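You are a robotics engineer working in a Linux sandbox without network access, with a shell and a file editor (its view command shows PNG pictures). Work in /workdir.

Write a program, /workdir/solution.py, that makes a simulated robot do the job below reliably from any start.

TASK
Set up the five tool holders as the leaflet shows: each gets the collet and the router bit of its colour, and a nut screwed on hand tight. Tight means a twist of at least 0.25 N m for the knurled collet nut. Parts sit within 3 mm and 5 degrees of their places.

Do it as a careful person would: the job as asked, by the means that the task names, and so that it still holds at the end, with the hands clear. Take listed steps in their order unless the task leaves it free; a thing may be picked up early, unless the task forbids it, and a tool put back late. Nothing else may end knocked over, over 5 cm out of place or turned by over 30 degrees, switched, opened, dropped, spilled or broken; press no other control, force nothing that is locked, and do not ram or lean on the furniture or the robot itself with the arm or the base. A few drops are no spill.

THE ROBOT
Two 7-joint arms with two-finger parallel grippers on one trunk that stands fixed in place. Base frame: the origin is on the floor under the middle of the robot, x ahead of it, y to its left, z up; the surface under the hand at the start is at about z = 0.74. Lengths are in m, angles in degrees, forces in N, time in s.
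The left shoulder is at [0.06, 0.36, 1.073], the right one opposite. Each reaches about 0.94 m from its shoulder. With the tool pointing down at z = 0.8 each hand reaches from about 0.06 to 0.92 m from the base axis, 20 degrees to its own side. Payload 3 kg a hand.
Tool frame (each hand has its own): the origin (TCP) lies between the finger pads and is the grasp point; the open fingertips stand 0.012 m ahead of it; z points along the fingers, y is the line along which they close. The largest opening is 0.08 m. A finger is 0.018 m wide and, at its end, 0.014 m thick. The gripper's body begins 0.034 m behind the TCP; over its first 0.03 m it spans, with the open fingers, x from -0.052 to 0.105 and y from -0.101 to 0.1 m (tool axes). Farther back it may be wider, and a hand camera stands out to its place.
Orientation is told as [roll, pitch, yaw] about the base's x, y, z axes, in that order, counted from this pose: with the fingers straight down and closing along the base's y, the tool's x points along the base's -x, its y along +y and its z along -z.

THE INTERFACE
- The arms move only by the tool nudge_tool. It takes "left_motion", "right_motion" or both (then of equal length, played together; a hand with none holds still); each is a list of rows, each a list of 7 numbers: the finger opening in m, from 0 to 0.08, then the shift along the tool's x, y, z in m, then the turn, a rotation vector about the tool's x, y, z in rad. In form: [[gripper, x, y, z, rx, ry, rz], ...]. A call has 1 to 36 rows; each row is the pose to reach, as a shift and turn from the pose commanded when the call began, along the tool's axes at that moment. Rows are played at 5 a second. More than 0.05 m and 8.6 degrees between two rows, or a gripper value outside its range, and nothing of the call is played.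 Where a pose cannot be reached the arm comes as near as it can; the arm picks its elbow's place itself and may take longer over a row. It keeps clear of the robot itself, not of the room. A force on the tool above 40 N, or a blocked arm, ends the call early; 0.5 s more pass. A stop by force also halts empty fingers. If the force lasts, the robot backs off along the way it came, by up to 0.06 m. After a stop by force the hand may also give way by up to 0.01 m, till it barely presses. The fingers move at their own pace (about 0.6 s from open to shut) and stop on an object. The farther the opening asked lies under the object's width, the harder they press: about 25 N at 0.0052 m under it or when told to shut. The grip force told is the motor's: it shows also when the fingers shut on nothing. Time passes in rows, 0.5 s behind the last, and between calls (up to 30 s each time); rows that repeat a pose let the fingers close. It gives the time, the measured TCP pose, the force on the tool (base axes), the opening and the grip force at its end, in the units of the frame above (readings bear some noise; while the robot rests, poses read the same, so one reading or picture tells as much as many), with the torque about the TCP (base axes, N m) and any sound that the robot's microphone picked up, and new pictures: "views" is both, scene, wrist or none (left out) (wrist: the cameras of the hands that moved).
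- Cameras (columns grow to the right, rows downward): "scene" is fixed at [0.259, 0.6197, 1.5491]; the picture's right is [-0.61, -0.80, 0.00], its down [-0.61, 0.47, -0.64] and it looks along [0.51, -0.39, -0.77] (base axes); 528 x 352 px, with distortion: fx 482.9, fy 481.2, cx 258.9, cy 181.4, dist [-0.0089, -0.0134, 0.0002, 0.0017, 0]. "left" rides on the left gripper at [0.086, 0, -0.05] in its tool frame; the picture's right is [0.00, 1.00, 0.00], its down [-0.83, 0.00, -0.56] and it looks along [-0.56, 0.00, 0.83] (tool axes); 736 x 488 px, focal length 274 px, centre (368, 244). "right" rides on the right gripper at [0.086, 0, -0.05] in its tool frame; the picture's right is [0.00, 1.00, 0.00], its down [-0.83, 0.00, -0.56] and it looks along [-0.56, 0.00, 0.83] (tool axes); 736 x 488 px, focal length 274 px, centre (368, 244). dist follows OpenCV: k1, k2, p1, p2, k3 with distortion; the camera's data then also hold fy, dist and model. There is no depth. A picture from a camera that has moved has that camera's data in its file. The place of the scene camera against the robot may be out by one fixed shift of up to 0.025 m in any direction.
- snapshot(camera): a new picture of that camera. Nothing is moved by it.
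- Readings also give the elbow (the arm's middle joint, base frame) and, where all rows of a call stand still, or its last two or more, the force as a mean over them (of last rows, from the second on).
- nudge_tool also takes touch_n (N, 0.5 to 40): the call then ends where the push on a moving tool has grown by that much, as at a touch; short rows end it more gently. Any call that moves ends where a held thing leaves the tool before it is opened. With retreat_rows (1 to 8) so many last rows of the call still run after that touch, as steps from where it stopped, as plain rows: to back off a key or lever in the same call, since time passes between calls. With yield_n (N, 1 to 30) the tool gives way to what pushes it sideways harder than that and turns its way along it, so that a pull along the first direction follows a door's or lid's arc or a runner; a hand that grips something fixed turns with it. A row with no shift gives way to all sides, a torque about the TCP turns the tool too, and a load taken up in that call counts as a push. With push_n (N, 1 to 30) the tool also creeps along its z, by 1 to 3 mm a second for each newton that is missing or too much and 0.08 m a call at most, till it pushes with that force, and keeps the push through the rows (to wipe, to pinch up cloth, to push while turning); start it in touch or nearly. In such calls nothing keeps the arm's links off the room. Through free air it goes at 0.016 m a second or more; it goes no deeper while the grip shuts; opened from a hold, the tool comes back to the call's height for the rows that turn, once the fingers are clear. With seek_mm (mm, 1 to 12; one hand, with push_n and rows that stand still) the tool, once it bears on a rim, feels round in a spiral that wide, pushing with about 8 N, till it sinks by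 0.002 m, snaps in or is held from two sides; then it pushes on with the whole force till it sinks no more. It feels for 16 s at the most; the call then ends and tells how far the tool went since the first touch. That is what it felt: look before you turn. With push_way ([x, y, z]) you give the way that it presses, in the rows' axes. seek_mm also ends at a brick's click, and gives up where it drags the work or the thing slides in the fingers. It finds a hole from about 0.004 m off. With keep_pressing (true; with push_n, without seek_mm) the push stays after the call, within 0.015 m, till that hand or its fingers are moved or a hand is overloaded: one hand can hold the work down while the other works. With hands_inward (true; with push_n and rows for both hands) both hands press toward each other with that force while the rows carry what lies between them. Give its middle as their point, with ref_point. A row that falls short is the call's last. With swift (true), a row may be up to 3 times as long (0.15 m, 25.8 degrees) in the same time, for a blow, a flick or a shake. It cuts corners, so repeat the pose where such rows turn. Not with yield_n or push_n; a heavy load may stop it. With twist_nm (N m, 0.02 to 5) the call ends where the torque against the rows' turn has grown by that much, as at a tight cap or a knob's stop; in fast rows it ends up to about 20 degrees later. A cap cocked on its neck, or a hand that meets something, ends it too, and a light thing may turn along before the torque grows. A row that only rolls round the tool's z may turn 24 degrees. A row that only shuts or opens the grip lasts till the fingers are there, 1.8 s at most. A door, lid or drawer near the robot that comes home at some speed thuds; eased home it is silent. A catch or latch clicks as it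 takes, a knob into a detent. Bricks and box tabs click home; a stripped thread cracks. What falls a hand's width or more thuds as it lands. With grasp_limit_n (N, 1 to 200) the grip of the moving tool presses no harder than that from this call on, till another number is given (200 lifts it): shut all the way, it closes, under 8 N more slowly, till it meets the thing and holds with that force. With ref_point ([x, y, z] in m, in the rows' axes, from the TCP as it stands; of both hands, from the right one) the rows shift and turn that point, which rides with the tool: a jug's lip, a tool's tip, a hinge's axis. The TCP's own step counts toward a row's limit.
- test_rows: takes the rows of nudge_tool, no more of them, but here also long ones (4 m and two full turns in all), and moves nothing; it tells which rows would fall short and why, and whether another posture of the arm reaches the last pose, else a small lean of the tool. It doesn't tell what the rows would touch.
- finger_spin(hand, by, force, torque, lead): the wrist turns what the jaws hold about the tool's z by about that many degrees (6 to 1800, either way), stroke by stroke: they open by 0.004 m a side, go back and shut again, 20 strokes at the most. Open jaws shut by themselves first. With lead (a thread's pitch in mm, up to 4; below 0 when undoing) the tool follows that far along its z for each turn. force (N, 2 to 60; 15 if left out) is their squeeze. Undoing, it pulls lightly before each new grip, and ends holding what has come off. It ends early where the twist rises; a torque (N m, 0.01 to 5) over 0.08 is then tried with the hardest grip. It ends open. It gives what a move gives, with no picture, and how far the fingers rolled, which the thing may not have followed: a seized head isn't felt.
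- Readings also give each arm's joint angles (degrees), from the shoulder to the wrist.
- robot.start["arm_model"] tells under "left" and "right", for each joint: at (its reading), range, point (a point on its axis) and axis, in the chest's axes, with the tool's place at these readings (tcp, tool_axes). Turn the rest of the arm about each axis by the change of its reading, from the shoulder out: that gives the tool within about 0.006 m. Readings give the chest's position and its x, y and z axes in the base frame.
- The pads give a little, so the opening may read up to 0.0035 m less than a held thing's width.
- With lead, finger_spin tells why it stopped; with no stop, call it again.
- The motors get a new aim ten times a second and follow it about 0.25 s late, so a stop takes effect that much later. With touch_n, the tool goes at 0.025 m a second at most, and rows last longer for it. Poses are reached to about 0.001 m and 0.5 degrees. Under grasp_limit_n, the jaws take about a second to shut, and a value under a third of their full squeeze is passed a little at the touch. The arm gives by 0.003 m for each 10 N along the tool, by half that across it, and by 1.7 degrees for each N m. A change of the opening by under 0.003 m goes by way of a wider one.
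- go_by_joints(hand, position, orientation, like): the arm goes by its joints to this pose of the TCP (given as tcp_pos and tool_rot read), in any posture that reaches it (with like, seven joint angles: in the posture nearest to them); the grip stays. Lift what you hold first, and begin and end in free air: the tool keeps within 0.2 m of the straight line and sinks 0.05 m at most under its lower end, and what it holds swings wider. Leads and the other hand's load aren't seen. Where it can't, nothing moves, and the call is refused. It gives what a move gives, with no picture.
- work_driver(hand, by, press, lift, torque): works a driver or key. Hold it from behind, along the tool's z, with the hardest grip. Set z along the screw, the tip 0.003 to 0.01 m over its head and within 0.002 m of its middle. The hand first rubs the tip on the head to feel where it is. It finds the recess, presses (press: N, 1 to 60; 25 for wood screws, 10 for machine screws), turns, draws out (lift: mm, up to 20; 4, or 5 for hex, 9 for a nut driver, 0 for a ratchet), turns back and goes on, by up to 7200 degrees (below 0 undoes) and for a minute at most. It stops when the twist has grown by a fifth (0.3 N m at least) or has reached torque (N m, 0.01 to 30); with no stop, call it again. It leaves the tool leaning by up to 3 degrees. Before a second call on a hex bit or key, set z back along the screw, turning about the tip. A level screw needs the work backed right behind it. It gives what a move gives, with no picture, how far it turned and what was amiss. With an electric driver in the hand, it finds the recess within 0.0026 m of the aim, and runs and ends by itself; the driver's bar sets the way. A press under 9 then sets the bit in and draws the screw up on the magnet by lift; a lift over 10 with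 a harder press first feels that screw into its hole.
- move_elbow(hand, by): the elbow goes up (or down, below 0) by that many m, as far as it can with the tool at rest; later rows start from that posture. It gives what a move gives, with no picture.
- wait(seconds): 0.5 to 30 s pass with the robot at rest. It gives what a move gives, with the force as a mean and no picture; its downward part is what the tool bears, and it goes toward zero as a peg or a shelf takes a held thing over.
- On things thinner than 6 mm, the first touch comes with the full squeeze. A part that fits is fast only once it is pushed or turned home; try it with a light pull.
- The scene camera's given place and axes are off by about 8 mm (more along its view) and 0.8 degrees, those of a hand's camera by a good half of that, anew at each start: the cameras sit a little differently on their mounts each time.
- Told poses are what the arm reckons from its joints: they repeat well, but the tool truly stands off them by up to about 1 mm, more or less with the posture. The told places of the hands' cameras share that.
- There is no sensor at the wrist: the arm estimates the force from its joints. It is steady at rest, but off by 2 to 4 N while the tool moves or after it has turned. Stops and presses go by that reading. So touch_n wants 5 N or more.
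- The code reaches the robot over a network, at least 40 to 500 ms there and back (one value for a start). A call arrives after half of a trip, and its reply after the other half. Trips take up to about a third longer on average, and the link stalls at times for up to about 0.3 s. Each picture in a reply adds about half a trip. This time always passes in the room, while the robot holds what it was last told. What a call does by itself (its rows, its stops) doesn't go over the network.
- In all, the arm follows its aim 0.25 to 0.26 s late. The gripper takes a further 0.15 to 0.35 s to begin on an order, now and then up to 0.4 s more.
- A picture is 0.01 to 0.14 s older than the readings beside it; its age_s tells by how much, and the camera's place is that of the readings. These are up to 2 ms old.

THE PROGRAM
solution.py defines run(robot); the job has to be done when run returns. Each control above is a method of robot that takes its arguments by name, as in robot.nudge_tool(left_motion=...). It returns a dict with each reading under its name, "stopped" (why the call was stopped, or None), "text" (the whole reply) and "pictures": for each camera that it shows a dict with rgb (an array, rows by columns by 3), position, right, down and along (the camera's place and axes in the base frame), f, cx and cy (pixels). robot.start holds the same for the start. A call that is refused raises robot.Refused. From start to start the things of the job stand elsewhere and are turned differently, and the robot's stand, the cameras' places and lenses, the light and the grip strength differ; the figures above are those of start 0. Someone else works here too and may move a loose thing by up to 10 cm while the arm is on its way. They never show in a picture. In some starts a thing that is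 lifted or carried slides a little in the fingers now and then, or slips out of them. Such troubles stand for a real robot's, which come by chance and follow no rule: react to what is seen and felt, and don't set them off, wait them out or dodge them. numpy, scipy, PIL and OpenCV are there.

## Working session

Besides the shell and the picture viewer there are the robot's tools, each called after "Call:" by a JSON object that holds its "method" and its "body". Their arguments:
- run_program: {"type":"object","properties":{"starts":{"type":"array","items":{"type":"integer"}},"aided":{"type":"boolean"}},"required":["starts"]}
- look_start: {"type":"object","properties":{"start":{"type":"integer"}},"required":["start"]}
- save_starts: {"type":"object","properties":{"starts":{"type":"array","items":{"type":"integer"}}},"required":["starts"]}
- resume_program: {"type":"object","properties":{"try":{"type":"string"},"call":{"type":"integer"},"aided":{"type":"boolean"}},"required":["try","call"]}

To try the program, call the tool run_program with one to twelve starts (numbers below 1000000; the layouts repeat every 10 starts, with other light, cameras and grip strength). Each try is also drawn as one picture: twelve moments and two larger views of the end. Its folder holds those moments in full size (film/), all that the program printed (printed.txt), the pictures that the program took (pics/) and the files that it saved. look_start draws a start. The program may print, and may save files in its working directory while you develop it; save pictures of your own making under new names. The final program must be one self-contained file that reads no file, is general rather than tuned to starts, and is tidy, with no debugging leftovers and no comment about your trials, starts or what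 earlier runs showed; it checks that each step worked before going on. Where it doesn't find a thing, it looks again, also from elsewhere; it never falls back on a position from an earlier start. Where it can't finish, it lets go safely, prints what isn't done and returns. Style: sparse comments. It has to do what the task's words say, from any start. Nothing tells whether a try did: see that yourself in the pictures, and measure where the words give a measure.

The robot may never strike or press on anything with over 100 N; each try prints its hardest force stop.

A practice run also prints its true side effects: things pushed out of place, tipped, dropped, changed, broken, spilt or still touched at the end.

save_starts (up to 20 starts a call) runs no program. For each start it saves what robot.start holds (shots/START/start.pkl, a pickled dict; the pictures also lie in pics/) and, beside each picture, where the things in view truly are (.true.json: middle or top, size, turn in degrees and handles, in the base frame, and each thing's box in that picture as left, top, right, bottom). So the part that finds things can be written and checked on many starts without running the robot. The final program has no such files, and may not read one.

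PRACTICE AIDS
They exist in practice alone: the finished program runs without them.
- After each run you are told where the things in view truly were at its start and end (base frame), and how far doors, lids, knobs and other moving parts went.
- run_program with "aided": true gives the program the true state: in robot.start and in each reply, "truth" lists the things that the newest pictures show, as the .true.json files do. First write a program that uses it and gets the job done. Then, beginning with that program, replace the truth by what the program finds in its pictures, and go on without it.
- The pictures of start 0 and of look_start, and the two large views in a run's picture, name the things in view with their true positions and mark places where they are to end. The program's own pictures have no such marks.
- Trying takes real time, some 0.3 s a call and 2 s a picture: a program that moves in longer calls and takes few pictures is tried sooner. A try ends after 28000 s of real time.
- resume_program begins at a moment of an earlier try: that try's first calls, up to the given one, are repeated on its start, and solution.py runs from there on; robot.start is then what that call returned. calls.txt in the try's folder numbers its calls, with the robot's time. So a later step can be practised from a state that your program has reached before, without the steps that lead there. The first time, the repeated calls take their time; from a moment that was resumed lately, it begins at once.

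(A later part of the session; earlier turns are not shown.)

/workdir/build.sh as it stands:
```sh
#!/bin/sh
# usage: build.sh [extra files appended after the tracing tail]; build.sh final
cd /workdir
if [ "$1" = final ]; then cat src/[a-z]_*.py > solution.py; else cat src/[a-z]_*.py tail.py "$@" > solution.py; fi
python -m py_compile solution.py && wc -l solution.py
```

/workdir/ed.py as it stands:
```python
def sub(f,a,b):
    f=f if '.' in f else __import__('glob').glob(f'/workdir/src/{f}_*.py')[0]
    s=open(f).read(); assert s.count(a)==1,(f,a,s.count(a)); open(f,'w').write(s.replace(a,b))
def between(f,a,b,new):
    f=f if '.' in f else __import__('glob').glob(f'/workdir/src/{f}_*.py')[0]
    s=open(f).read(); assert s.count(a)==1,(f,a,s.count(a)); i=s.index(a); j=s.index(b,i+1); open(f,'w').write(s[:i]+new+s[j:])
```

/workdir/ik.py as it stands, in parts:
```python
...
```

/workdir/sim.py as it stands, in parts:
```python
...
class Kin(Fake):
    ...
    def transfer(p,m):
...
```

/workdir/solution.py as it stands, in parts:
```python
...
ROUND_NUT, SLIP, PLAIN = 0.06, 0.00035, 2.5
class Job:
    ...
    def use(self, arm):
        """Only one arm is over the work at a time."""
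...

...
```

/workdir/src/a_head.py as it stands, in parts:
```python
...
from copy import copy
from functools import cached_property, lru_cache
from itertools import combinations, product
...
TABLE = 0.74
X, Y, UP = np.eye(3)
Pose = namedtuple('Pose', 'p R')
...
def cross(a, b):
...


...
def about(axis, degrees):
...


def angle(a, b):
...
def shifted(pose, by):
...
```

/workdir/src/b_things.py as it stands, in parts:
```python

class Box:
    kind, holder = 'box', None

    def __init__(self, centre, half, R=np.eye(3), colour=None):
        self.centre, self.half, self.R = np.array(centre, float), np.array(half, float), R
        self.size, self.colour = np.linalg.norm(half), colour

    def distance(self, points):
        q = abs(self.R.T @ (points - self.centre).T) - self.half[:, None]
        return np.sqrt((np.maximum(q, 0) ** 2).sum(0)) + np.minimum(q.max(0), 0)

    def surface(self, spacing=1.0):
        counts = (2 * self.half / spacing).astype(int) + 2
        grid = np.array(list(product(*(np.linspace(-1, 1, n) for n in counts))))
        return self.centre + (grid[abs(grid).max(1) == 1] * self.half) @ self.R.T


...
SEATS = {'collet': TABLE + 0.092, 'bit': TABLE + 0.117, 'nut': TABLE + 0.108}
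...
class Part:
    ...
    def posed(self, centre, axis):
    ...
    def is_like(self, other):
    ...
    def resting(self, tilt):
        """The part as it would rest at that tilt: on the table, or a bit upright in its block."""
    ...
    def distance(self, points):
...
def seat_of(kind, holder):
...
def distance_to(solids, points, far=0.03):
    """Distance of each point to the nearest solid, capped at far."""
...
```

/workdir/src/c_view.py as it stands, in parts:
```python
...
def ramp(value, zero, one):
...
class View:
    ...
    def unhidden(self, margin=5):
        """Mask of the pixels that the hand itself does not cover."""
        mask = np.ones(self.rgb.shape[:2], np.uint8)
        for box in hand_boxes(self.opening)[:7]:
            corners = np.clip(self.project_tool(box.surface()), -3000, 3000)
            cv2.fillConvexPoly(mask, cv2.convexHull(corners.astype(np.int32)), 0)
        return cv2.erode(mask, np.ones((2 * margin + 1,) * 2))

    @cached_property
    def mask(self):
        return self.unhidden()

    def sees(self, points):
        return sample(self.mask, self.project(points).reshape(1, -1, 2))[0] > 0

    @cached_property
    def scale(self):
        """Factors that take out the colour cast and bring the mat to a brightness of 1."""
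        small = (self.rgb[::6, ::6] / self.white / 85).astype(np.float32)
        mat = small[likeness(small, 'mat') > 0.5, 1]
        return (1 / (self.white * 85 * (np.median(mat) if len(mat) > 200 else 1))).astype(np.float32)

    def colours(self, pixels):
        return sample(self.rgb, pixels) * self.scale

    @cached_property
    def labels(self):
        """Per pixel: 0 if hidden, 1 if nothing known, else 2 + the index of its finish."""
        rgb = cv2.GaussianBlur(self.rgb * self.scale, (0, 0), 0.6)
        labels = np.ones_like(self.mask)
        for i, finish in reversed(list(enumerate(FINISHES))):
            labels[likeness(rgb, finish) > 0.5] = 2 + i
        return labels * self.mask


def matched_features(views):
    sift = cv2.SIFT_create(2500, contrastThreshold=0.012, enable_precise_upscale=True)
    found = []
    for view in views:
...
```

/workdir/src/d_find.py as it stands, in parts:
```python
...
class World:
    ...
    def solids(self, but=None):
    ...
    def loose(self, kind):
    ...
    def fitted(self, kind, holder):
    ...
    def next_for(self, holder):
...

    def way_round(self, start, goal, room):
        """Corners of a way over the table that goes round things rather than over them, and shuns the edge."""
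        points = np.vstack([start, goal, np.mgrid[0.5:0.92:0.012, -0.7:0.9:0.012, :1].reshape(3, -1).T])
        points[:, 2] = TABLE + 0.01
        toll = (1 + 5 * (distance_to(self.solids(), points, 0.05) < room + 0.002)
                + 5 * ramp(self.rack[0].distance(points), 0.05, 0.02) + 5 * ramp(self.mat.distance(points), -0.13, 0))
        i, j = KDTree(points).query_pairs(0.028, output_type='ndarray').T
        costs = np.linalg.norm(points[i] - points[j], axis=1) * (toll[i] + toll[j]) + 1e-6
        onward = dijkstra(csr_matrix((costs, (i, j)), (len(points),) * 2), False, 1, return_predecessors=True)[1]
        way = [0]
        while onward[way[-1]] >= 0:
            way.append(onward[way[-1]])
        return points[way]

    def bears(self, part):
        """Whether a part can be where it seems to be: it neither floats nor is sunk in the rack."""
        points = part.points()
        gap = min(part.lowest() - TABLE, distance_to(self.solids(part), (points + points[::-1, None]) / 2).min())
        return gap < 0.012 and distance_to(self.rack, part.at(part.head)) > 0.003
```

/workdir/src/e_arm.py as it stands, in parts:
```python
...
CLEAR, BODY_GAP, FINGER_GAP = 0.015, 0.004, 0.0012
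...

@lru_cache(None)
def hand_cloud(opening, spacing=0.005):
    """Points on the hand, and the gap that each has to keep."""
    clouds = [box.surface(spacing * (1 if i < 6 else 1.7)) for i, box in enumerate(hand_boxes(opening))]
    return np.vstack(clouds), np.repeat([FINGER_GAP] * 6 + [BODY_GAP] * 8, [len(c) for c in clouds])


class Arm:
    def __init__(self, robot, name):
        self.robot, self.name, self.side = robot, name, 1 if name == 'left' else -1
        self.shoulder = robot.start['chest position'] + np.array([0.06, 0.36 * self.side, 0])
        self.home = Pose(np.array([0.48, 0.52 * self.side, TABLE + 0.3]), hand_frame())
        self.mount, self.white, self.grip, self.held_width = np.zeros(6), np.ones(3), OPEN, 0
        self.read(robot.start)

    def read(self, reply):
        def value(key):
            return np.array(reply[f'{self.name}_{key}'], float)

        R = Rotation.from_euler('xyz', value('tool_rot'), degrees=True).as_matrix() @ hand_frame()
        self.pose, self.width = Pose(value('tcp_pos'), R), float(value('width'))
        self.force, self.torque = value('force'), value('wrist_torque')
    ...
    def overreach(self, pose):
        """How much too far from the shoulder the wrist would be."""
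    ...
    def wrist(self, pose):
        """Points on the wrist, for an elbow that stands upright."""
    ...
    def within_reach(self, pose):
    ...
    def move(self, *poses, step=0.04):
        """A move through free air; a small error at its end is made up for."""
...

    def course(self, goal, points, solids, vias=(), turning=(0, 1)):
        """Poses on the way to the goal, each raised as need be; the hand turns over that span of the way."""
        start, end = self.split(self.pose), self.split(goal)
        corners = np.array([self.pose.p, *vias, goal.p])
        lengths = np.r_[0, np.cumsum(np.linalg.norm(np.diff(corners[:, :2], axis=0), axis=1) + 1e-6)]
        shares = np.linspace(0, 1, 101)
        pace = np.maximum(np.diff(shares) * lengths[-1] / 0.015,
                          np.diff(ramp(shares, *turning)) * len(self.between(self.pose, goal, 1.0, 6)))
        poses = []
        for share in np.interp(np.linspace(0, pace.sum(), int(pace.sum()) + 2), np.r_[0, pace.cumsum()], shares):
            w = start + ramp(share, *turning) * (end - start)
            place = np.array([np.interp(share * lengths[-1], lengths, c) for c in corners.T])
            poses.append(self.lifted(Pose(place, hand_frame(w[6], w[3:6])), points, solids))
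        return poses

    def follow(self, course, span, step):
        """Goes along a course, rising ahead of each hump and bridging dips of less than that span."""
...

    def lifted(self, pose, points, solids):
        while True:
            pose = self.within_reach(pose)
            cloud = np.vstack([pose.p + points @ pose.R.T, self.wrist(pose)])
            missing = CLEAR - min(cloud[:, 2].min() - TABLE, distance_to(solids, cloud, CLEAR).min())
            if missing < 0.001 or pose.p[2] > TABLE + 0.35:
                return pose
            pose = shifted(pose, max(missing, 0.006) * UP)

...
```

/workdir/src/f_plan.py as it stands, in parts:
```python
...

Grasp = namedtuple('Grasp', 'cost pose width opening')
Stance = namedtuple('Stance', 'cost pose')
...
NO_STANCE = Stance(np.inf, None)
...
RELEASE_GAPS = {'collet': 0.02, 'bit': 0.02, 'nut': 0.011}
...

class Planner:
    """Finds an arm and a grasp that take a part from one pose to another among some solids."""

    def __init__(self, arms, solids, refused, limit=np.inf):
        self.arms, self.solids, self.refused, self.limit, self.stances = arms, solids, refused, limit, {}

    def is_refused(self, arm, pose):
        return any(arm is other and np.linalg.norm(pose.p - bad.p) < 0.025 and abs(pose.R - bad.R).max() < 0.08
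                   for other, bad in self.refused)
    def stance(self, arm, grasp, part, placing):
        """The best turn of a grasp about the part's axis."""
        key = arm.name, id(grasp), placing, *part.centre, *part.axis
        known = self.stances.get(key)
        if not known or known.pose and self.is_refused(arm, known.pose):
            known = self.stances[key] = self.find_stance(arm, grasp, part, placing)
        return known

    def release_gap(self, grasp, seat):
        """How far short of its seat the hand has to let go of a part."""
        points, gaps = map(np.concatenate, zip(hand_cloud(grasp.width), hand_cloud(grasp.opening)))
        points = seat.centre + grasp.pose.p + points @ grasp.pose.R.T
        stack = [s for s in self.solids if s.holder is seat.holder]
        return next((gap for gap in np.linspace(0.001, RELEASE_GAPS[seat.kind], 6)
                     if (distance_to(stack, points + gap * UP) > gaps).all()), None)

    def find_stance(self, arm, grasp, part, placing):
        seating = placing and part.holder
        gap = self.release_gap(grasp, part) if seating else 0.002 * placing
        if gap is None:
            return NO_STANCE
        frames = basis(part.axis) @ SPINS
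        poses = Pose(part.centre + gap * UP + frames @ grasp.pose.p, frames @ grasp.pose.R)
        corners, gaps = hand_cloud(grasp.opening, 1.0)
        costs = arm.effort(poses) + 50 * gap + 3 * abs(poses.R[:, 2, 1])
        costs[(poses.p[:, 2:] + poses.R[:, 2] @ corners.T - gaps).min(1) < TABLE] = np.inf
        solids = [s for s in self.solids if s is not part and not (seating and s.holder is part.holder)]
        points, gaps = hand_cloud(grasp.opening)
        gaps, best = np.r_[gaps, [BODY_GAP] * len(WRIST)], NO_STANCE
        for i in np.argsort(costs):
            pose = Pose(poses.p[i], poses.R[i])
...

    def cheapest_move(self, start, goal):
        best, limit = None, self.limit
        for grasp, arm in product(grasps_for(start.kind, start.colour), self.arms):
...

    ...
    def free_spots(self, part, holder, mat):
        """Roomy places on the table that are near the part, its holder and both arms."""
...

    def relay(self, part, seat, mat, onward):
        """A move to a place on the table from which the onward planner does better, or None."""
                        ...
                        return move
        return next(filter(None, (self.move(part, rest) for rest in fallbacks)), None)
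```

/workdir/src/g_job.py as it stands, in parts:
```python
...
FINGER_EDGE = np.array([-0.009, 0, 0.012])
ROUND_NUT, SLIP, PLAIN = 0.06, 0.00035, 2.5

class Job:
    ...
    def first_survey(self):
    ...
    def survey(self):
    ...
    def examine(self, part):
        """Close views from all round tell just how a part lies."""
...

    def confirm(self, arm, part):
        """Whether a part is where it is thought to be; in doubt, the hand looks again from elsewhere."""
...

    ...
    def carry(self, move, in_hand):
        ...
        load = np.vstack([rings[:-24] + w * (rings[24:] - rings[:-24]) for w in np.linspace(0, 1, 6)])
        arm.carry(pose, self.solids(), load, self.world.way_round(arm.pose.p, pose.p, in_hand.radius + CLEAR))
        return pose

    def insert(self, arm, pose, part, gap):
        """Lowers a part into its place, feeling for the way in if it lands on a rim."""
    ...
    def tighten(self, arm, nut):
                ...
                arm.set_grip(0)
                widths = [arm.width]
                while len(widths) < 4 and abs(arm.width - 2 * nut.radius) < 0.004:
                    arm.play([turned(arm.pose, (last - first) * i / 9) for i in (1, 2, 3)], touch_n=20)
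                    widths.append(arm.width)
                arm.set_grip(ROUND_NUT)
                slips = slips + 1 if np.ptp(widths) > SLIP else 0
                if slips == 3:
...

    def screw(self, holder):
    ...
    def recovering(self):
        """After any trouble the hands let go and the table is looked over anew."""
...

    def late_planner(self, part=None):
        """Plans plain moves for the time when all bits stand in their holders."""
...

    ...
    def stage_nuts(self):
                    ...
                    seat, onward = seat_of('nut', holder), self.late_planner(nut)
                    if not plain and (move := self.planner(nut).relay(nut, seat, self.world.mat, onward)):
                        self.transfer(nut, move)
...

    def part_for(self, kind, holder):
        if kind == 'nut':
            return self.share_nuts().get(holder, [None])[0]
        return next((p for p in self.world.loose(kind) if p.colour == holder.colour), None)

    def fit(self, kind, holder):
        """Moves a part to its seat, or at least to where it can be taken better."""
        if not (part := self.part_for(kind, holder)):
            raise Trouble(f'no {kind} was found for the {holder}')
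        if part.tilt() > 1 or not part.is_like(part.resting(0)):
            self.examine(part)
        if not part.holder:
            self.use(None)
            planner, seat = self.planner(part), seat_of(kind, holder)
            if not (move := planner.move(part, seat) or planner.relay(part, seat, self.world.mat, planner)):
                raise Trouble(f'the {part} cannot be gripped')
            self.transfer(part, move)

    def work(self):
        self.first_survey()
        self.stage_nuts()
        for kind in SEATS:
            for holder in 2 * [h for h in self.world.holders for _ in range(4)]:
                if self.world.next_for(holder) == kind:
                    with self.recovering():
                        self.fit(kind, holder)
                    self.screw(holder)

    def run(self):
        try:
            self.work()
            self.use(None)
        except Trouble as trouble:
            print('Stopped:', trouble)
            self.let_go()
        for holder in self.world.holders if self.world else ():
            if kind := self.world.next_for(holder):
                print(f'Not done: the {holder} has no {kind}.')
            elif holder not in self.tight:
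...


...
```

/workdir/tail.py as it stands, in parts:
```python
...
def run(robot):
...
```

View /workdir/v/a.png

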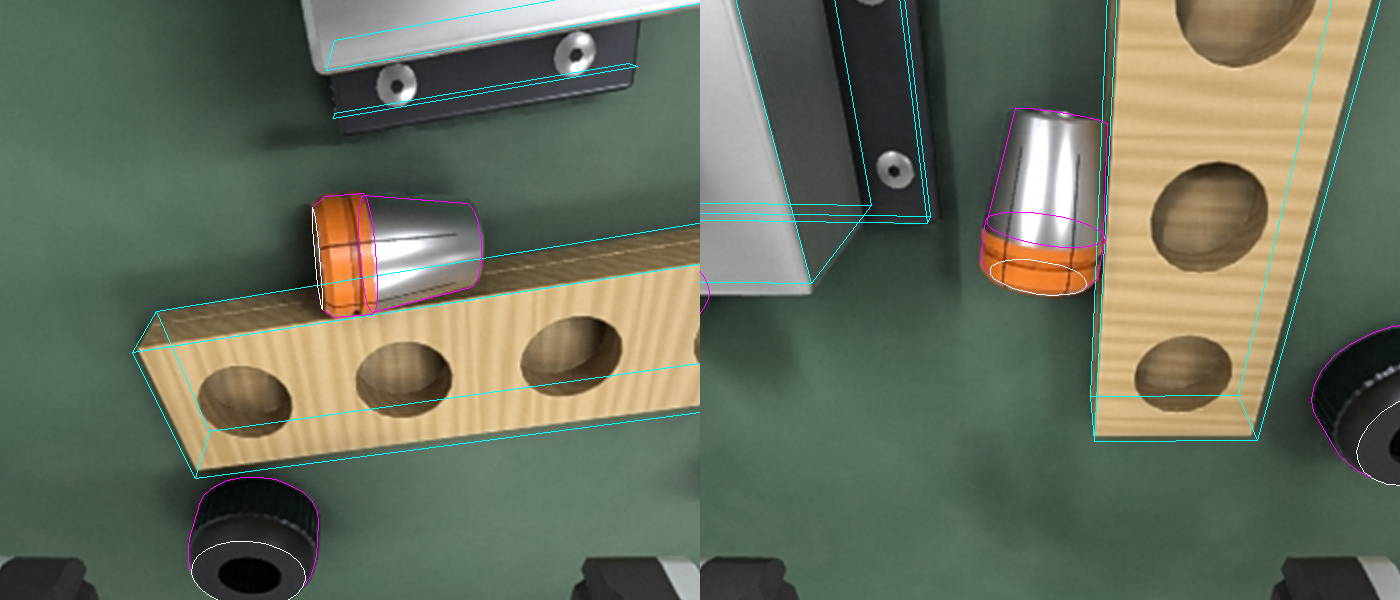

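```bash
cd /workdir; kill -- -$(cat /tmp/bash_jobs.1000/271325012585/pid); OPENBLAS_NUM_THREADS=1 timeout -s INT 150 python -u sim.py 21 2>&1 | cut -c1-210 | grep -v '^    ' | tail -40
```

```text
== 21
<black nut [ 0.868 -0.042  0.753] t0 h0> 2.1 r g[ 0. 15.] b-30 o0.07 (t30 y40) (t30 y40) <black nut [0.605 0.075 0.753] t0 h0> 42 rows h [ 11  47  83 101 116 117 116 100  56  35  15] 2.0
<orange collet [0.721 0.364 0.762] t40 h96> 1.4 l g[ 0. 16.] b-0 o0.051 (t40 y96) (t0 y-30)  61 rows h [ 10  34  36  17  29  66  80  84  76  52  57  57  74 113 116 115] 3.5
<green collet [0.617 0.462 0.761] t31 h131> 0.8 l g[ 0. 16.] b-0 o0.051 (t31 y-49) (t0 y-25)  78 rows h [ 11  20  17  18  18  17  42  40  16  16  22  35  37  39  42  56  62  77 117 115] 2.8
<blue collet [0.791 0.062 0.76 ] t0 h0> 1.2 l g[ 0. 16.] b-5 o0.051 (t5 y-5) (t5 y-20)  20 rows h [ 13  45  52 100 113] 1.0
<yellow collet [0.569 0.21  0.76 ] t0 h0> 0.2 l g[ 0. 16.] b-0 o0.051 (t0 y-15) (t0 y-15)  22 rows h [ 14  14  44  81 115 113] 0.8
<red collet [0.778 0.255 0.76 ] t0 h0> 0.8 l g[ 0. 16.] b-0 o0.051 (t0 y10) (t0 y-5)  16 rows h [ 13  65 102 113] 0.8
<orange bit [ 0.749 -0.184  0.793] t0 h0> 0.1 r g[ 0. 24.] b-0 o0.04 (t0 y15) (t0 y25)  33 rows h [ 14  43  34   6   6  29  81 118 119] 1.1
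<green bit [ 0.622 -0.148  0.793] t0 h0> 0.1 l g[ 0. 24.] b-0 o0.04 (t0 y-40) (t0 y-25)  60 rows h [ 12  42  46  49  96 108 101 126 171 168 125  84  65  91 121] 5.0
<blue bit [ 0.58  -0.135  0.793] t0 h0> 0.1 l g[ 0. 24.] b-0 o0.039 (t0 y-45) (t0 y-20)  73 rows h [ 12  38  42  37  50 102 104 104 141 170 165 111  80  66  48  67 103 121 123] 5.0
<yellow bit [ 0.707 -0.172  0.793] t0 h0> 1.3 r g[ 0. 24.] b-25 o0.034 (t25 y95) (t25 y40)  60 rows h [ 14  43  30   6   6   6   6  47  72  80  75  90 106 109 122] 4.1
<red bit [ 0.665 -0.16   0.793] t0 h0> 0.4 l g[ 0. 24.] b-10 o0.032 (t10 y-65) (t10 y-5)  72 rows h [ 13  41  39  38  38  47  65  85  72  72  71  69  72  67  25  52 102 118] 4.9
Traceback (most recent call last):
  File "/workdir/sim.py", line 27, in <module>
  File "/workdir/src/g_job.py", line 290, in work
  File "/workdir/src/g_job.py", line 272, in fit
  File "/workdir/src/g_job.py", line 267, in part_for
  File "/workdir/src/g_job.py", line 248, in share_nuts
  File "/workdir/src/f_plan.py", line 92, in cheapest_move
  File "/workdir/src/f_plan.py", line 47, in stance
  File "/workdir/src/f_plan.py", line 77, in find_stance
  File "/workdir/src/e_arm.py", line 66, in wrist
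  File "/workdir/src/a_head.py", line 41, in about
  File "/workdir/src/a_head.py", line 37, in turn
KeyboardInterrupt
```

```bash
cd /workdir; python - <<'E'
from ed import *
between('e','    def course(self','    def lifted(self','''    def follow(self, course, points, solids, span, step):
        """Goes along a course as low as keeps the points clear, bridging dips of less than that span."""
        course = [self.lifted(pose, points, solids) for pose in course]
        heights = ndimage.maximum_filter1d([pose.p[2] for pose in course], 3)
        heights = ndimage.grey_closing(np.pad(heights, span), span)[span:-span]
        route = [self.within_reach(shifted(pose, (z - pose.p[2]) * UP)) for pose, z in zip(course, heights)]
        self.move(route[0], *route, route[-1], course[-1], step=step)

    def cloud(self):
        return hand_cloud(round(max(self.width, self.grip), 2), 0.008)[0]

    def travel(self, goal, solids):
        """Goes up, across and down to the goal, or as near above it as keeps the hand clear."""
        self.follow([self.pose, *self.between(self.pose, goal, 0.015, 6)], self.cloud(), solids, 99, 0.025)

    def carry(self, goal, world, load):
        """The same with a load, gently and round things rather than over them: a part that falls far rolls away."""
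        points, cell = np.vstack([self.cloud(), load]), 0.012
        grid = np.moveaxis(np.mgrid[0.3:1.1:cell, -0.8:1:cell, TABLE:TABLE + 0.3:0.008], 0, -1)
        tops = np.where(distance_to(world.solids(), grid) < CLEAR + 0.004, grid[..., 2], TABLE + CLEAR).max(-1)
        turns, places, risks = [self.pose.R] + [pose.R for pose in self.between(self.pose, goal, 9, 12)], [], []
        for R in turns:
            cloud, place = points @ R.T, grid[:, :, 0].copy()
            cloud = cloud[cloud[:, 2].argsort()]
            for offset, lowest in zip(*np.unique(np.rint(cloud[:, :2] / cell).astype(int), True, axis=0)):
                place[..., 2] = np.maximum(place[..., 2], np.roll(tops, -offset, (0, 1)) - cloud[lowest, 2])
            fall = place[..., 2] + (load @ R[2]).min() - TABLE
            edge = ramp(distance_to([world.mat], place), -0.14, 0)
            places.append(place)
            risks.append((fall + 0.025) * (1 + 4 * edge) + (self.overreach(Pose(place, R)) > 0))
        ends = [(k, *np.rint((pose.p - grid[0, 0, 0])[:2] / cell).astype(int))
                for k, pose in ((0, self.pose), (len(turns) - 1, goal))]
        course = [Pose(places[k][i, j] - 0.008 * UP, turns[k]) for k, i, j in cheapest_way(np.array(risks), *ends)]
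        self.follow([self.pose, *course[1:-1], goal], points, world.solids(), 3, 0.018)

''')
between('d','    def way_round(self','    def bears(self','')
sub('a','''class Box:''','''def cheapest_way(costs, start, goal):
    """Indices of the cells on the cheapest way through a grid of costs."""
    cells, flat = np.argwhere(np.ones(costs.shape)), costs.ravel()
    i, j = KDTree(cells).query_pairs(1.8, output_type='ndarray').T
    graph = csr_matrix((np.linalg.norm(cells[i] - cells[j], axis=1) * (flat[i] + flat[j]), (i, j)), 2 * flat.shape)
    onward = dijkstra(graph, False, np.ravel_multi_index(goal, costs.shape), return_predecessors=True)[1]
    way = [np.ravel_multi_index(start, costs.shape)]
    while onward[way[-1]] >= 0:
        way.append(onward[way[-1]])
    return cells[way]


class Box:''')
between('f','''        gaps, best = np.r_[gaps''','''    def cheapest_move''','''        best = NO_STANCE
        for i in np.argsort(costs):
            pose = Pose(poses.p[i], poses.R[i])
            if costs[i] >= min(best.cost - 0.1, self.limit - grasp.cost):
                break
            if (room := slack(solids, pose.p + points @ pose.R.T, gaps)) and not self.is_refused(arm, pose):
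                if room := min(room, slack(solids, arm.wrist(pose), BODY_GAP)):
                    best = min(best, Stance(costs[i] + 0.4 * (3 - room), pose), key=lambda stance: stance.cost)
        return best

''')
sub('f','''class Planner:''','''def slack(solids, points, gaps):
    """How many times over the points keep their gaps, up to 3, or 0; a solid in the way is tried first next time."""
    least = 3
    for k, solid in enumerate(solids):
        least = min(least, (solid.distance(points) / gaps).min())
        if least < 1:
            solids.insert(0, solids.pop(k))
            return 0
    return least


class Planner:''')
sub('f','''        solids = [s for s in self.solids if s is not part and not (seating and s.holder is part.holder)]
''','''        solids = [s for s in self.solids if np.linalg.norm(s.centre - part.centre) < s.size + 0.25
                  and not (seating and s.holder is part.holder)]
''')
sub('f','''    def cheapest_move(self, start, goal):
''','''    def cheapest_move(self, start, goal):
''')
sub('f',"                  and not (seating and s.holder","                  and s is not part and not (seating and s.holder")
sub('f',"def relay(self, part, seat, mat, onward):","def relay(self, part, seat, mat, onward, anywhere=True):")
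sub('f',"for rest in fallbacks)), None)","for rest in fallbacks if anywhere)), None)")
sub('g',"self.world.mat, onward)):","self.world.mat, onward, False)):")
E
(OPENBLAS_NUM_THREADS=1 timeout -s INT 400 python -u -m cProfile -o prof sim.py 21 23 2>&1 | cut -c1-200 | grep -v '^    ' | sed 's/ t0 h0//g; s/  */ /g'| grep -v "collet"); python -c "
import pstats; pstats.Stats('prof').sort_stats('cumtime').print_stats(22)" | cut -c1-130 | tail -24
```

```text
== 21
Traceback (most recent call last):
 File "sim.py", line 27, in <module>
 File "/workdir/src/g_job.py", line 285, in work
 File "/workdir/src/g_job.py", line 260, in stage_nuts
 File "sim.py", line 18, in transfer
 File "/workdir/src/g_job.py", line 146, in transfer
 File "/workdir/src/g_job.py", line 134, in put
 File "/workdir/src/g_job.py", line 110, in carry
AttributeError: 'World' object has no attribute 'way_round'
    539/1    0.014    0.000   58.997   58.997 {built-in method builtins.exec}
        1    0.001    0.001   58.997   58.997 sim.py:1(<module>)
        1    0.000    0.000   57.238   57.238 /workdir/src/g_job.py:283(work)
        1    0.002    0.002   57.238   57.238 /workdir/src/g_job.py:252(stage_nuts)
       28    0.071    0.003   56.804    2.029 /workdir/src/f_plan.py:87(cheapest_move)
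    10666    0.205    0.000   56.132    0.005 /workdir/src/f_plan.py:42(stance)
     4280    4.679    0.001   55.884    0.013 /workdir/src/f_plan.py:58(find_stance)
        1    0.001    0.001   54.466   54.466 /workdir/src/g_job.py:242(share_nuts)
   101388   12.658    0.000   39.194    0.000 /workdir/src/b_things.py:116(distance_to)
     3348    2.292    0.001   23.943    0.007 /workdir/src/f_plan.py:50(release_gap)
3436/3435    0.023    0.000   21.325    0.006 {built-in method builtins.next}
     5626    1.820    0.000   21.310    0.004 /workdir/src/f_plan.py:55(<genexpr>)
    50602   13.727    0.000   16.320    0.000 /workdir/src/b_things.py:102(distance)
    11959    1.121    0.000    3.566    0.000 /workdir/src/e_arm.py:61(wrist)
    18871    2.648    0.000    3.262    0.000 /workdir/src/b_things.py:9(distance)
        1    0.000    0.000    2.380    2.380 /workdir/src/f_plan.py:120(relay)
    660/2    0.010    0.000    1.747    0.874 <frozen importlib._bootstrap>:1349(_find_and_load)
    658/2    0.008    0.000    1.747    0.873 <frozen importlib._bootstrap>:1304(_find_and_load_unlocked)
    631/2    0.006    0.000    1.747    0.873 <frozen importlib._bootstrap>:911(_load_unlocked)
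    511/2    0.004    0.000    1.746    0.873 <frozen importlib._bootstrap_external>:1017(exec_module)

Traceback (most recent call last):
  File "<stdin>", line 39, in <module>
  File "/workdir/ed.py", line 3, in sub
    s=open(f).read(); assert s.count(a)==1,(f,a,s.count(a)); open(f,'w').write(s.replace(a,b))
                             ^^^^^^^^^^^^^
AssertionError: ('/workdir/src/a_head.py', 'class Box:', 0)
```

```bash
cd /workdir; python - <<'E'
from ed import *
sub('b','''class Box:''','''def cheapest_way(costs, start, goal):
    """Indices of the cells on the cheapest way through a grid of costs."""
    cells, flat = np.argwhere(np.ones(costs.shape)), costs.ravel()
    i, j = KDTree(cells).query_pairs(1.8, output_type='ndarray').T
    graph = csr_matrix((np.linalg.norm(cells[i] - cells[j], axis=1) * (flat[i] + flat[j]), (i, j)), 2 * flat.shape)
    onward = dijkstra(graph, False, np.ravel_multi_index(goal, costs.shape), return_predecessors=True)[1]
    way = [np.ravel_multi_index(start, costs.shape)]
    while onward[way[-1]] >= 0:
        way.append(onward[way[-1]])
    return cells[way]


class Box:''')
between('f','''        gaps, best = np.r_[gaps''','''    def cheapest_move''','''        best = NO_STANCE
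        for i in np.argsort(costs):
            pose = Pose(poses.p[i], poses.R[i])
            if costs[i] >= min(best.cost - 0.1, self.limit - grasp.cost):
                break
            if (room := slack(solids, pose.p + points @ pose.R.T, gaps)) and not self.is_refused(arm, pose):
                if room := min(room, slack(solids, arm.wrist(pose), BODY_GAP)):
                    best = min(best, Stance(costs[i] + 0.4 * (3 - room), pose), key=lambda stance: stance.cost)
        return best

''')
between('f','    def release_gap(self','    def find_stance','')
sub('f','self.release_gap(grasp, part) if','release_gap(grasp, part.kind, part.holder) if')
sub('f',"id(grasp), placing","grasp, placing")
sub('f',"Grasp = namedtuple('Grasp', 'cost pose width opening')","Grasp = make_dataclass('Grasp', ['cost', 'pose', 'width', 'opening'], eq=False)")
sub('a',"from functools","from dataclasses import make_dataclass\nfrom functools")
sub('f','''class Planner:''','''@lru_cache(None)
def release_gap(grasp, kind, holder):
    """How far short of its seat the hand has to let go of a part."""
    points, gaps = map(np.concatenate, zip(hand_cloud(grasp.width), hand_cloud(grasp.opening)))
    points = seat_of(kind, holder).centre + grasp.pose.p + points @ grasp.pose.R.T
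    stack = [holder, *(seat_of(below, holder) for below in list(SEATS)[:list(SEATS).index(kind)])]
    return next((gap for gap in np.linspace(0.001, RELEASE_GAPS[kind], 6) if slack(stack, points + gap * UP, gaps)), None)


def slack(solids, points, gaps):
    """How many times over the points keep their gaps, up to 3, or 0; a solid in the way is tried first next time."""
    least = 3
    for k, solid in enumerate(solids):
        least = min(least, (solid.distance(points) / gaps).min())
        if least < 1:
            solids.insert(0, solids.pop(k))
            return 0
    return least


class Planner:''')
sub('f','''        solids = [s for s in self.solids if s is not part and not (seating and s.holder is part.holder)]
''','''        solids = [s for s in self.solids if np.linalg.norm(s.centre - part.centre) < s.size + 0.25
                  and s is not part and not (seating and s.holder is part.holder)]
''')
sub('f',"def relay(self, part, seat, mat, onward):","def relay(self, part, seat, mat, onward, anywhere=True):")
sub('f',"for rest in fallbacks)), None)","for rest in fallbacks if anywhere)), None)")
sub('g',"self.world.mat, onward)):","self.world.mat, onward, False)):")
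sub('g',"arm.carry(pose, self.solids(), load, self.world.way_round(arm.pose.p, pose.p, in_hand.radius + CLEAR))","arm.carry(pose, self.world, load)")
E
(OPENBLAS_NUM_THREADS=1 timeout -s INT 500 python -u -m cProfile -o prof sim.py 21 23 2>&1 | cut -c1-200 | grep -v '^    ' | sed 's/ t0 h0//g; s/  */ /g'| grep -v "collet"); python -c "
import pstats; pstats.Stats('prof').sort_stats('cumtime').print_stats('src',14)" | cut -c1-130 | tail -16
```

```text
== 21
<black nut [ 0.868 -0.042 0.753]> 2.1 r g[ 0. 15.] b-30 o0.07 (t30 y40) (t30 y40) <black nut [0.605 0.075 0.753]> 37 rows h [ 16 54 72 95 113 113 107 64 22 14] 0.9
<orange bit [ 0.749 -0.184 0.793]> 0.1 r g[ 0. 24.] b-0 o0.04 (t0 y15) (t0 y25) 23 rows h [ 17 71 53 53 110 119] 0.7
<green bit [ 0.622 -0.148 0.793]> 0.1 l g[ 0. 24.] b-0 o0.04 (t0 y-40) (t0 y-25) 27 rows h [ 15 62 65 60 57 103 121] 0.9
<blue bit [ 0.58 -0.135 0.793]> 0.1 l g[ 0. 24.] b-0 o0.039 (t0 y-45) (t0 y-20) 33 rows h [ 12 38 39 65 62 61 76 118 123] 1.0
<yellow bit [ 0.707 -0.172 0.793]> 1.3 r g[ 0. 24.] b-25 o0.034 (t25 y95) (t25 y40) 47 rows h [ 13 39 44 44 28 32 59 77 71 77 108 118] 1.9
<red bit [ 0.665 -0.16 0.793]> 0.4 l g[ 0. 24.] b-10 o0.032 (t10 y-65) (t10 y-5) 59 rows h [ 16 64 69 65 58 52 22 19 20 13 9 17 49 100 118] 1.9
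<black nut [ 0.788 -0.302 0.753]> 0.5 r g[ 0. 15.] b-0 o0.07 (t0 y5) (t0 y30) 38 rows h [ 14 14 14 14 14 55 106 157 176 161] 1.1
<black nut [ 0.618 -0.042 0.753]> 0.5 r g[ 0. 15.] b-0 o0.07 (t0 y30) (t0 y30) 22 rows h [ 14 48 105 156 176 161] 0.6
<black nut [0.605 0.075 0.753]> 0.5 l g[ 0. 15.] b-0 o0.07 (t0 y-30) (t0 y-30) 24 rows h [ 15 42 89 136 176 173] 0.6
<black nut [0.868 0.161 0.753]> 2.3 l g[ 0. 15.] b-15 o0.07 (t15 y-50) (t15 y-35) 25 rows h [ 16 59 104 123 173 173 132] 1.0
<black nut [0.815 0.486 0.753]> 0.6 l g[ 0. 15.] b-0 o0.07 (t0 y20) (t0 y-25) 36 rows h [ 11 34 34 34 50 98 159 180 165] 1.0
== 23
<black nut [0.876 0.142 0.753]> 2.5 l g[ 0. 15.] b20 o0.07 (t20 y-185) (t20 y35) <black nut [ 0.665 -0.06 0.753]> 49 rows h [ 16 32 74 74 105 111 119 122 121 114 62 42 20] 4.6
<orange bit [ 0.795 -0.191 0.793]> 0.2 r g[ 0. 24.] b-5 o0.04 (t5 y15) (t5 y25) 26 rows h [ 12 38 31 23 70 117 119] 0.6
<green bit [ 0.669 -0.153 0.793]> 0.2 l g[ 0. 24.] b-5 o0.04 (t5 y-40) (t5 y-20) 32 rows h [ 12 39 57 63 53 54 103 121] 0.8
<blue bit [ 0.627 -0.14 0.793]> 0.1 l g[ 0. 24.] b-0 o0.039 (t0 y-40) (t0 y-15) 40 rows h [ 12 38 36 32 47 62 57 57 105 123] 1.0
<yellow bit [ 0.752 -0.178 0.793]> 2.4 l g[ 0. 36.] b-30 o0.034 (t30 y-40) (t30 y-10) 53 rows h [ 13 39 39 24 12 6 6 6 6 6 21 70 118 118] 1.3
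<red bit [ 0.711 -0.165 0.793]> 0.6 l g[ 0. 24.] b-20 o0.032 (t20 y-40) (t20 y-5) 59 rows h [ 13 39 39 24 12 6 6 6 6 7 9 9 48 100 118] 1.1
<black nut [ 0.665 -0.06 0.753]> 0.7 r g[ 0. 15.] b-5 o0.07 (t5 y25) (t5 y25) 23 rows h [ 15 40 88 128 177 177] 0.6
<black nut [0.622 0.02 0.753]> 0.5 l g[ 0. 15.] b-0 o0.07 (t0 y-30) (t0 y-30) 24 rows h [ 14 24 74 128 176 176] 0.7
<black nut [0.625 0.375 0.753]> 0.5 l g[ 0. 15.] b-0 o0.07 (t0 y0) (t0 y-30) 36 rows h [ 14 14 14 14 51 99 159 180 166] 1.0
<black nut [0.787 0.603 0.753]> 0.5 l g[ 0. 15.] b-0 o0.07 (t0 y20) (t0 y-25) 41 rows h [ 14 14 14 34 34 38 75 125 176 176 120] 1.1
Traceback (most recent call last):
 File "sim.py", line 27, in <module>
 File "/workdir/src/g_job.py", line 290, in work
 File "/workdir/src/g_job.py", line 279, in fit
 File "/workdir/src/f_plan.py", line 107, in move
 File "/workdir/src/f_plan.py", line 98, in cheapest_move
 File "/workdir/src/f_plan.py", line 67, in stance
 File "/workdir/src/f_plan.py", line 88, in find_stance
 File "/workdir/src/f_plan.py", line 45, in slack
 File "/workdir/src/b_things.py", line 117, in distance
KeyboardInterrupt
        2    0.010    0.005  498.056  249.028 /workdir/src/g_job.py:283(work)
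      468    1.007    0.002  461.653    0.986 /workdir/src/f_plan.py:93(cheapest_move)
   351289    2.635    0.000  456.021    0.001 /workdir/src/f_plan.py:62(stance)
    57477   40.471    0.001  452.737    0.008 /workdir/src/f_plan.py:70(find_stance)
   205574   15.252    0.000  363.498    0.002 /workdir/src/f_plan.py:41(slack)
       34    0.002    0.000  348.562   10.252 /workdir/src/g_job.py:270(fit)
       18    0.007    0.000  321.436   17.858 /workdir/src/g_job.py:242(share_nuts)
   912445  214.850    0.000  254.956    0.000 /workdir/src/b_things.py:114(distance)
       34    0.015    0.000  193.383    5.688 /workdir/src/g_job.py:265(part_for)
        2    0.013    0.006  149.476   74.738 /workdir/src/g_job.py:252(stage_nuts)
       39    0.001    0.000  120.131    3.080 /workdir/src/f_plan.py:105(move)
   548090   68.473    0.000   84.568    0.000 /workdir/src/b_things.py:21(distance)
       31    0.000    0.000   35.516    1.146 /workdir/src/g_job.py:142(transfer)
       31    0.002    0.000   30.525    0.985 /workdir/src/g_job.py:133(put)
```

```bash
cd /workdir; python - <<'E'
from ed import *
s=open('src/f_plan.py').read(); s=s[:s.index('    def relay(self')]+'''    def relay(self, part, holder, mat, suits):
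        """A move to the first resting pose on the table that suits, or None."""
        tilts = {'collet': (0, 82, 108, 180), 'bit': (88,), 'nut': (0, 90, 100, 180)}[part.kind]
        for tilt, spot in product(tilts, list(self.free_spots(part, holder, mat))):
            for heading in (180, 150, 210, 0) if tilt % 180 else (0,):
                rest = part.posed(spot, about(UP, heading) @ X).resting(tilt)
                rest.centre[:2] = spot[:2]
                differs = np.linalg.norm(rest.centre - part.centre) > 0.04 or angle(rest.axis, part.axis) > 45
                if differs and self.cheapest_move(part, rest) and suits(rest) and (move := self.move(part, rest)):
                    return move
'''
open('src/f_plan.py','w').write(s)
between('g','    def late_planner(self','    def part_for','''    @cached_property
    def nut_planner(self):
        """Plans plain moves for the time when all bits stand in their holders."""
        solids = [s for s in self.solids() if s.kind not in SEATS] + [seat_of('bit', h) for h in self.world.holders]
        return Planner(self.arms, solids, self.refused, PLAIN)

    def nut_costs(self, nut, holders):
        moves = [self.nut_planner.cheapest_move(nut, seat_of('nut', holder)) for holder in holders]
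        return np.array([move.cost if move else 3 * PLAIN for move in moves])

    def stage_nuts(self):
        """Nuts that the bits would put out of reach are brought nearer beforehand."""
        holders = self.world.holders

        def handy(nut):
            return nut.tilt() < 1 and self.nut_costs(nut, holders).min() < PLAIN / 2

        for _ in range(8):
            with self.recovering():
                self.use(None)
                for nut in self.world.loose('nut'):
                    if self.nut_costs(nut, holders).min() > PLAIN:
                        self.make_sure(nut)
                        if move := self.planner(nut).relay(nut, holders[2], self.world.mat, handy):
                            self.transfer(nut, move)
                            break
                else:
                    return

''')
between('g','    def part_for','    def run(self)','''    def part_for(self, kind, holder):
        parts = [p for p in self.world.loose(kind) if p.colour in ('black', holder.colour)]
        if len(parts) > 1:
            holders = [h for h in self.world.holders if self.world.next_for(h) == kind]
            costs = [self.nut_costs(p, holders) + [np.linalg.norm(p.centre - h.centre) for h in holders] for p in parts]
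            parts = [parts[i] for i, j in zip(*linear_sum_assignment(costs)) if holders[j] is holder]
        return parts[0] if parts else None

    def fit(self, kind, holder):
        """Moves a part to its seat, or at least to where it can be taken better; tells whether there was a way."""
        if not (part := self.part_for(kind, holder)):
            return False
        self.make_sure(part)
        if part.holder:
            return True
        planner, seat, mat = self.planner(part), seat_of(kind, holder), self.world.mat
        move = (planner.move(part, seat) or planner.relay(part, holder, mat, lambda rest: planner.move(rest, seat))
                or planner.relay(part, holder, mat, bool))
        if move:
            self.transfer(part, move)
        return bool(move)

    def work(self):
        self.first_survey()
        self.stage_nuts()
        for kind, again in product(SEATS, range(3)):
            holders = [h for h in self.world.holders if self.world.next_for(h) == kind]
            if holders and again:
                with self.recovering():
                    self.survey()
            for holder in holders:
                for _ in range(6):
                    with self.recovering():
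                        if self.world.fitted(kind, holder) or not self.fit(kind, holder):
                            break
                self.screw(holder)

''')
sub('g','''    def confirm(self, arm, part):''','''    def make_sure(self, part):
        """A part that does not simply stand upright gets a closer look before a grasp is planned."""
        if part.tilt() > 1 or not part.is_like(part.resting(0)):
            self.examine(part)
        self.use(None)

    def confirm(self, arm, part):''')
sub('g',"""                widths = [arm.width]
""","""                widths, twist = [arm.width], 0
""")
sub('g',"""                    widths.append(arm.width)
""","""                    widths.append(arm.width)
                    twist = max(twist, (arm.torque + cross(arm.pose.p - middle, arm.force))[2])
""")
sub('g',"if np.ptp(widths) > SLIP else","if np.ptp(widths) > SLIP and twist > TIGHT else")
sub('g',"ROUND_NUT, SLIP, PLAIN = 0.06, 0.00035, 2.5","ROUND_NUT, SLIP, TIGHT, PLAIN = 0.06, 0.00035, 0.25, 2.5")
E
time (OPENBLAS_NUM_THREADS=1 timeout -s INT 500 python -u sim.py 23 28 2>&1 | cut -c1-200 | grep -v '^    ' | sed 's/ t0 h0//g; s/  */ /g'| grep -v "collet\| bit")
```

```text
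== 23
<black nut [0.887 0.291 0.753]> 1.7 l g[ 0. 15.] b20 o0.07 (t20 y-170) (t20 y35) <black nut [ 0.665 -0.06 0.753]> 62 rows h [ 10 15 16 39 56 71 71 113 120 123 120 117 116 75 50 
<black nut [ 0.665 -0.06 0.753]> 0.7 r g[ 0. 15.] b-5 o0.07 (t5 y25) (t5 y25) 23 rows h [ 15 40 88 128 177 177] 0.3
<black nut [0.622 0.02 0.753]> 0.5 l g[ 0. 15.] b-0 o0.07 (t0 y-30) (t0 y-30) 24 rows h [ 14 24 74 128 176 176] 0.3
<black nut [0.876 0.142 0.753]> 3.5 l g[ 3. 15.] b20 o0.07 (t20 y-180) (t20 y50) 54 rows h [ 13 58 90 99 124 126 122 117 116 133 164 180 175 139] 4.4
<black nut [0.625 0.375 0.753]> 0.6 l g[ 0. 15.] b-0 o0.07 (t0 y0) (t0 y-25) 29 rows h [ 14 14 45 86 127 175 176 131] 0.5
<black nut [0.787 0.603 0.753]> 0.5 l g[ 0. 15.] b-0 o0.07 (t0 y20) (t0 y-25) 41 rows h [ 14 14 14 34 34 38 75 125 176 176 120] 0.6
== 28
<black nut [0.869 0.129 0.753]> 1.4 l g[ 0. 15.] b-20 o0.07 (t20 y-40) (t20 y-20) <black nut [0.605 0.15 0.753]> 39 rows h [12 38 55 60 43 38 36 29 15 14] 0.6
<black nut [0.858 0.013 0.753]> 3.0 l g[ 0. 15.] b30 o0.07 (t30 y-200) (t30 y-125) <black nut [ 0.605 -0.105 0.753]> 42 rows h [ 15 23 60 82 111 116 116 82 28 16 15] 1.4
<black nut [ 0.67 -0.442 0.753]> 0.5 r g[ 0. 15.] b-0 o0.07 (t0 y-10) (t0 y30) 39 rows h [ 14 14 14 43 46 46 75 127 179 174] 0.6
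<black nut [ 0.652 -0.199 0.753]> 0.8 r g[ 0. 15.] b-10 o0.07 (t10 y15) (t10 y35) 27 rows h [ 14 57 41 63 122 176 176] 0.5
<black nut [ 0.817 -0.134 0.753]> 1.3 r g[ 0. 15.] b5 o0.07 (t5 y175) (t5 y30) 35 rows h [ 9 50 117 117 128 135 175 175 158] 1.9
<black nut [ 0.605 -0.105 0.753]> 0.6 l g[ 0. 15.] b5 o0.07 (t5 y-35) (t5 y-25) 36 rows h [ 10 25 19 15 29 83 144 176 176] 0.5
<black nut [0.605 0.15 0.753]> 0.5 l g[ 0. 15.] b-0 o0.07 (t0 y-20) (t0 y-25) 24 rows h [ 15 33 90 152 180 165] 0.4
real	1m43.657s
user	1m36.906s
sys	0m6.677s
```

View /workdir/v/a.png

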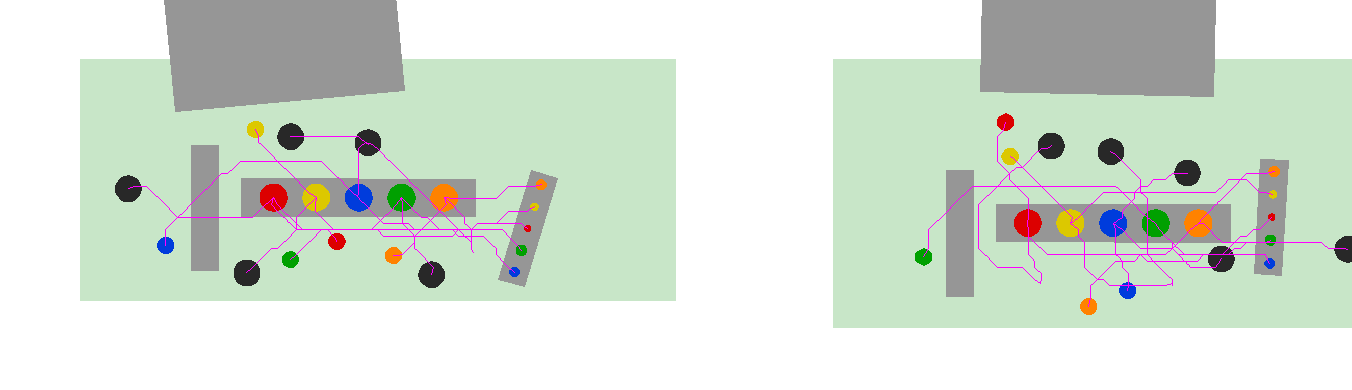

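```bash
cd /workdir; python - <<'E'
from ed import *
between('g','    def work(self)','    def run(self)','''    def fit_all(self, kind):
        for again in range(3):
            holders = [h for h in self.world.holders if self.world.next_for(h) == kind]
            if holders and again:
                with self.recovering():
                    self.survey()
            for holder in holders:
                for _ in range(6):
                    with self.recovering():
                        if self.world.fitted(kind, holder) or not self.fit(kind, holder):
                            break
                self.screw(holder)

    def work(self):
        self.first_survey()
        self.fit_all('collet')
        self.stage_nuts()
        self.fit_all('bit')
        self.fit_all('nut')

''')
E
time (OPENBLAS_NUM_THREADS=1 timeout -s INT 550 python -u sim.py 23 28 20 21 29 2>&1 | sed 's/ t0 h0//g; s/  */ /g; s/rows h.*//'| grep -v "collet\| bit" | awk '!/\]> 0\.[0-9] /')
cat > noscrew.py <<'E'
Job.screw=lambda self,holder:None
E
./build.sh noscrew.py
```

```text
== 23
<black nut [0.887 0.291 0.753]> 1.4 l g[ 0. 15.] b20 o0.07 (t20 y-175) (t20 y-20) <black nut [0.65 0.15 0.753]> 49 
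<black nut [0.876 0.142 0.753]> 2.2 l g[ 0. 15.] b20 o0.07 (t20 y-185) (t20 y-10) <black nut [0.65 0.255 0.753]> 65 
== 28
<black nut [0.869 0.129 0.753]> 1.4 l g[ 0. 15.] b-20 o0.07 (t20 y-40) (t20 y-35) <black nut [0.605 0. 0.753]> 41 
<black nut [0.858 0.013 0.753]> 3.1 l g[ 3. 15.] b25 o0.07 (t25 y-200) (t25 y-5) <black nut [0.605 0.105 0.753]> 67 
<black nut [ 0.817 -0.134 0.753]> 1.3 r g[ 0. 15.] b5 o0.07 (t5 y175) (t5 y30) 35 
== 20
<black nut [0.846 0.056 0.753]> 1.8 l g[ 0. 15.] b25 o0.07 (t25 y-195) (t25 y-15) <black nut [0.605 0.045 0.753]> 51 
<black nut [ 0.86 -0.139 0.753]> 1.1 r g[ 0. 15.] b-20 o0.07 (t20 y20) (t20 y50) 38 
<black nut [0.656 0.136 0.753]> 1.3 l g[ 0. 15.] b-25 o0.07 (t25 y-15) (t25 y-50) 27 
== 21
<black nut [ 0.868 -0.042 0.753]> 2.1 r g[ 0. 15.] b-30 o0.07 (t30 y40) (t30 y40) <black nut [0.605 0.075 0.753]> 38 
<black nut [0.868 0.161 0.753]> 2.3 l g[ 0. 15.] b-15 o0.07 (t15 y-50) (t15 y-35) 25 
== 29
<black nut [0.869 0.035 0.753]> 4.1 l g[ 6. 15.] b25 o0.07 (t25 y-195) (t25 y-165) <black nut [0.845 0.255 0.753]> 27 
<black nut [0.845 0.255 0.753]> 1.5 l g[ 0. 15.] b5 o0.07 (t5 y-170) (t5 y-25) 34 
<black nut [0.849 0.141 0.753]> 1.9 l g[ 0. 15.] b-10 o0.07 (t10 y-45) (t10 y-20) 52 
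1477 solution.py
real	3m57.315s
user	3m41.883s
sys	0m15.358s
```

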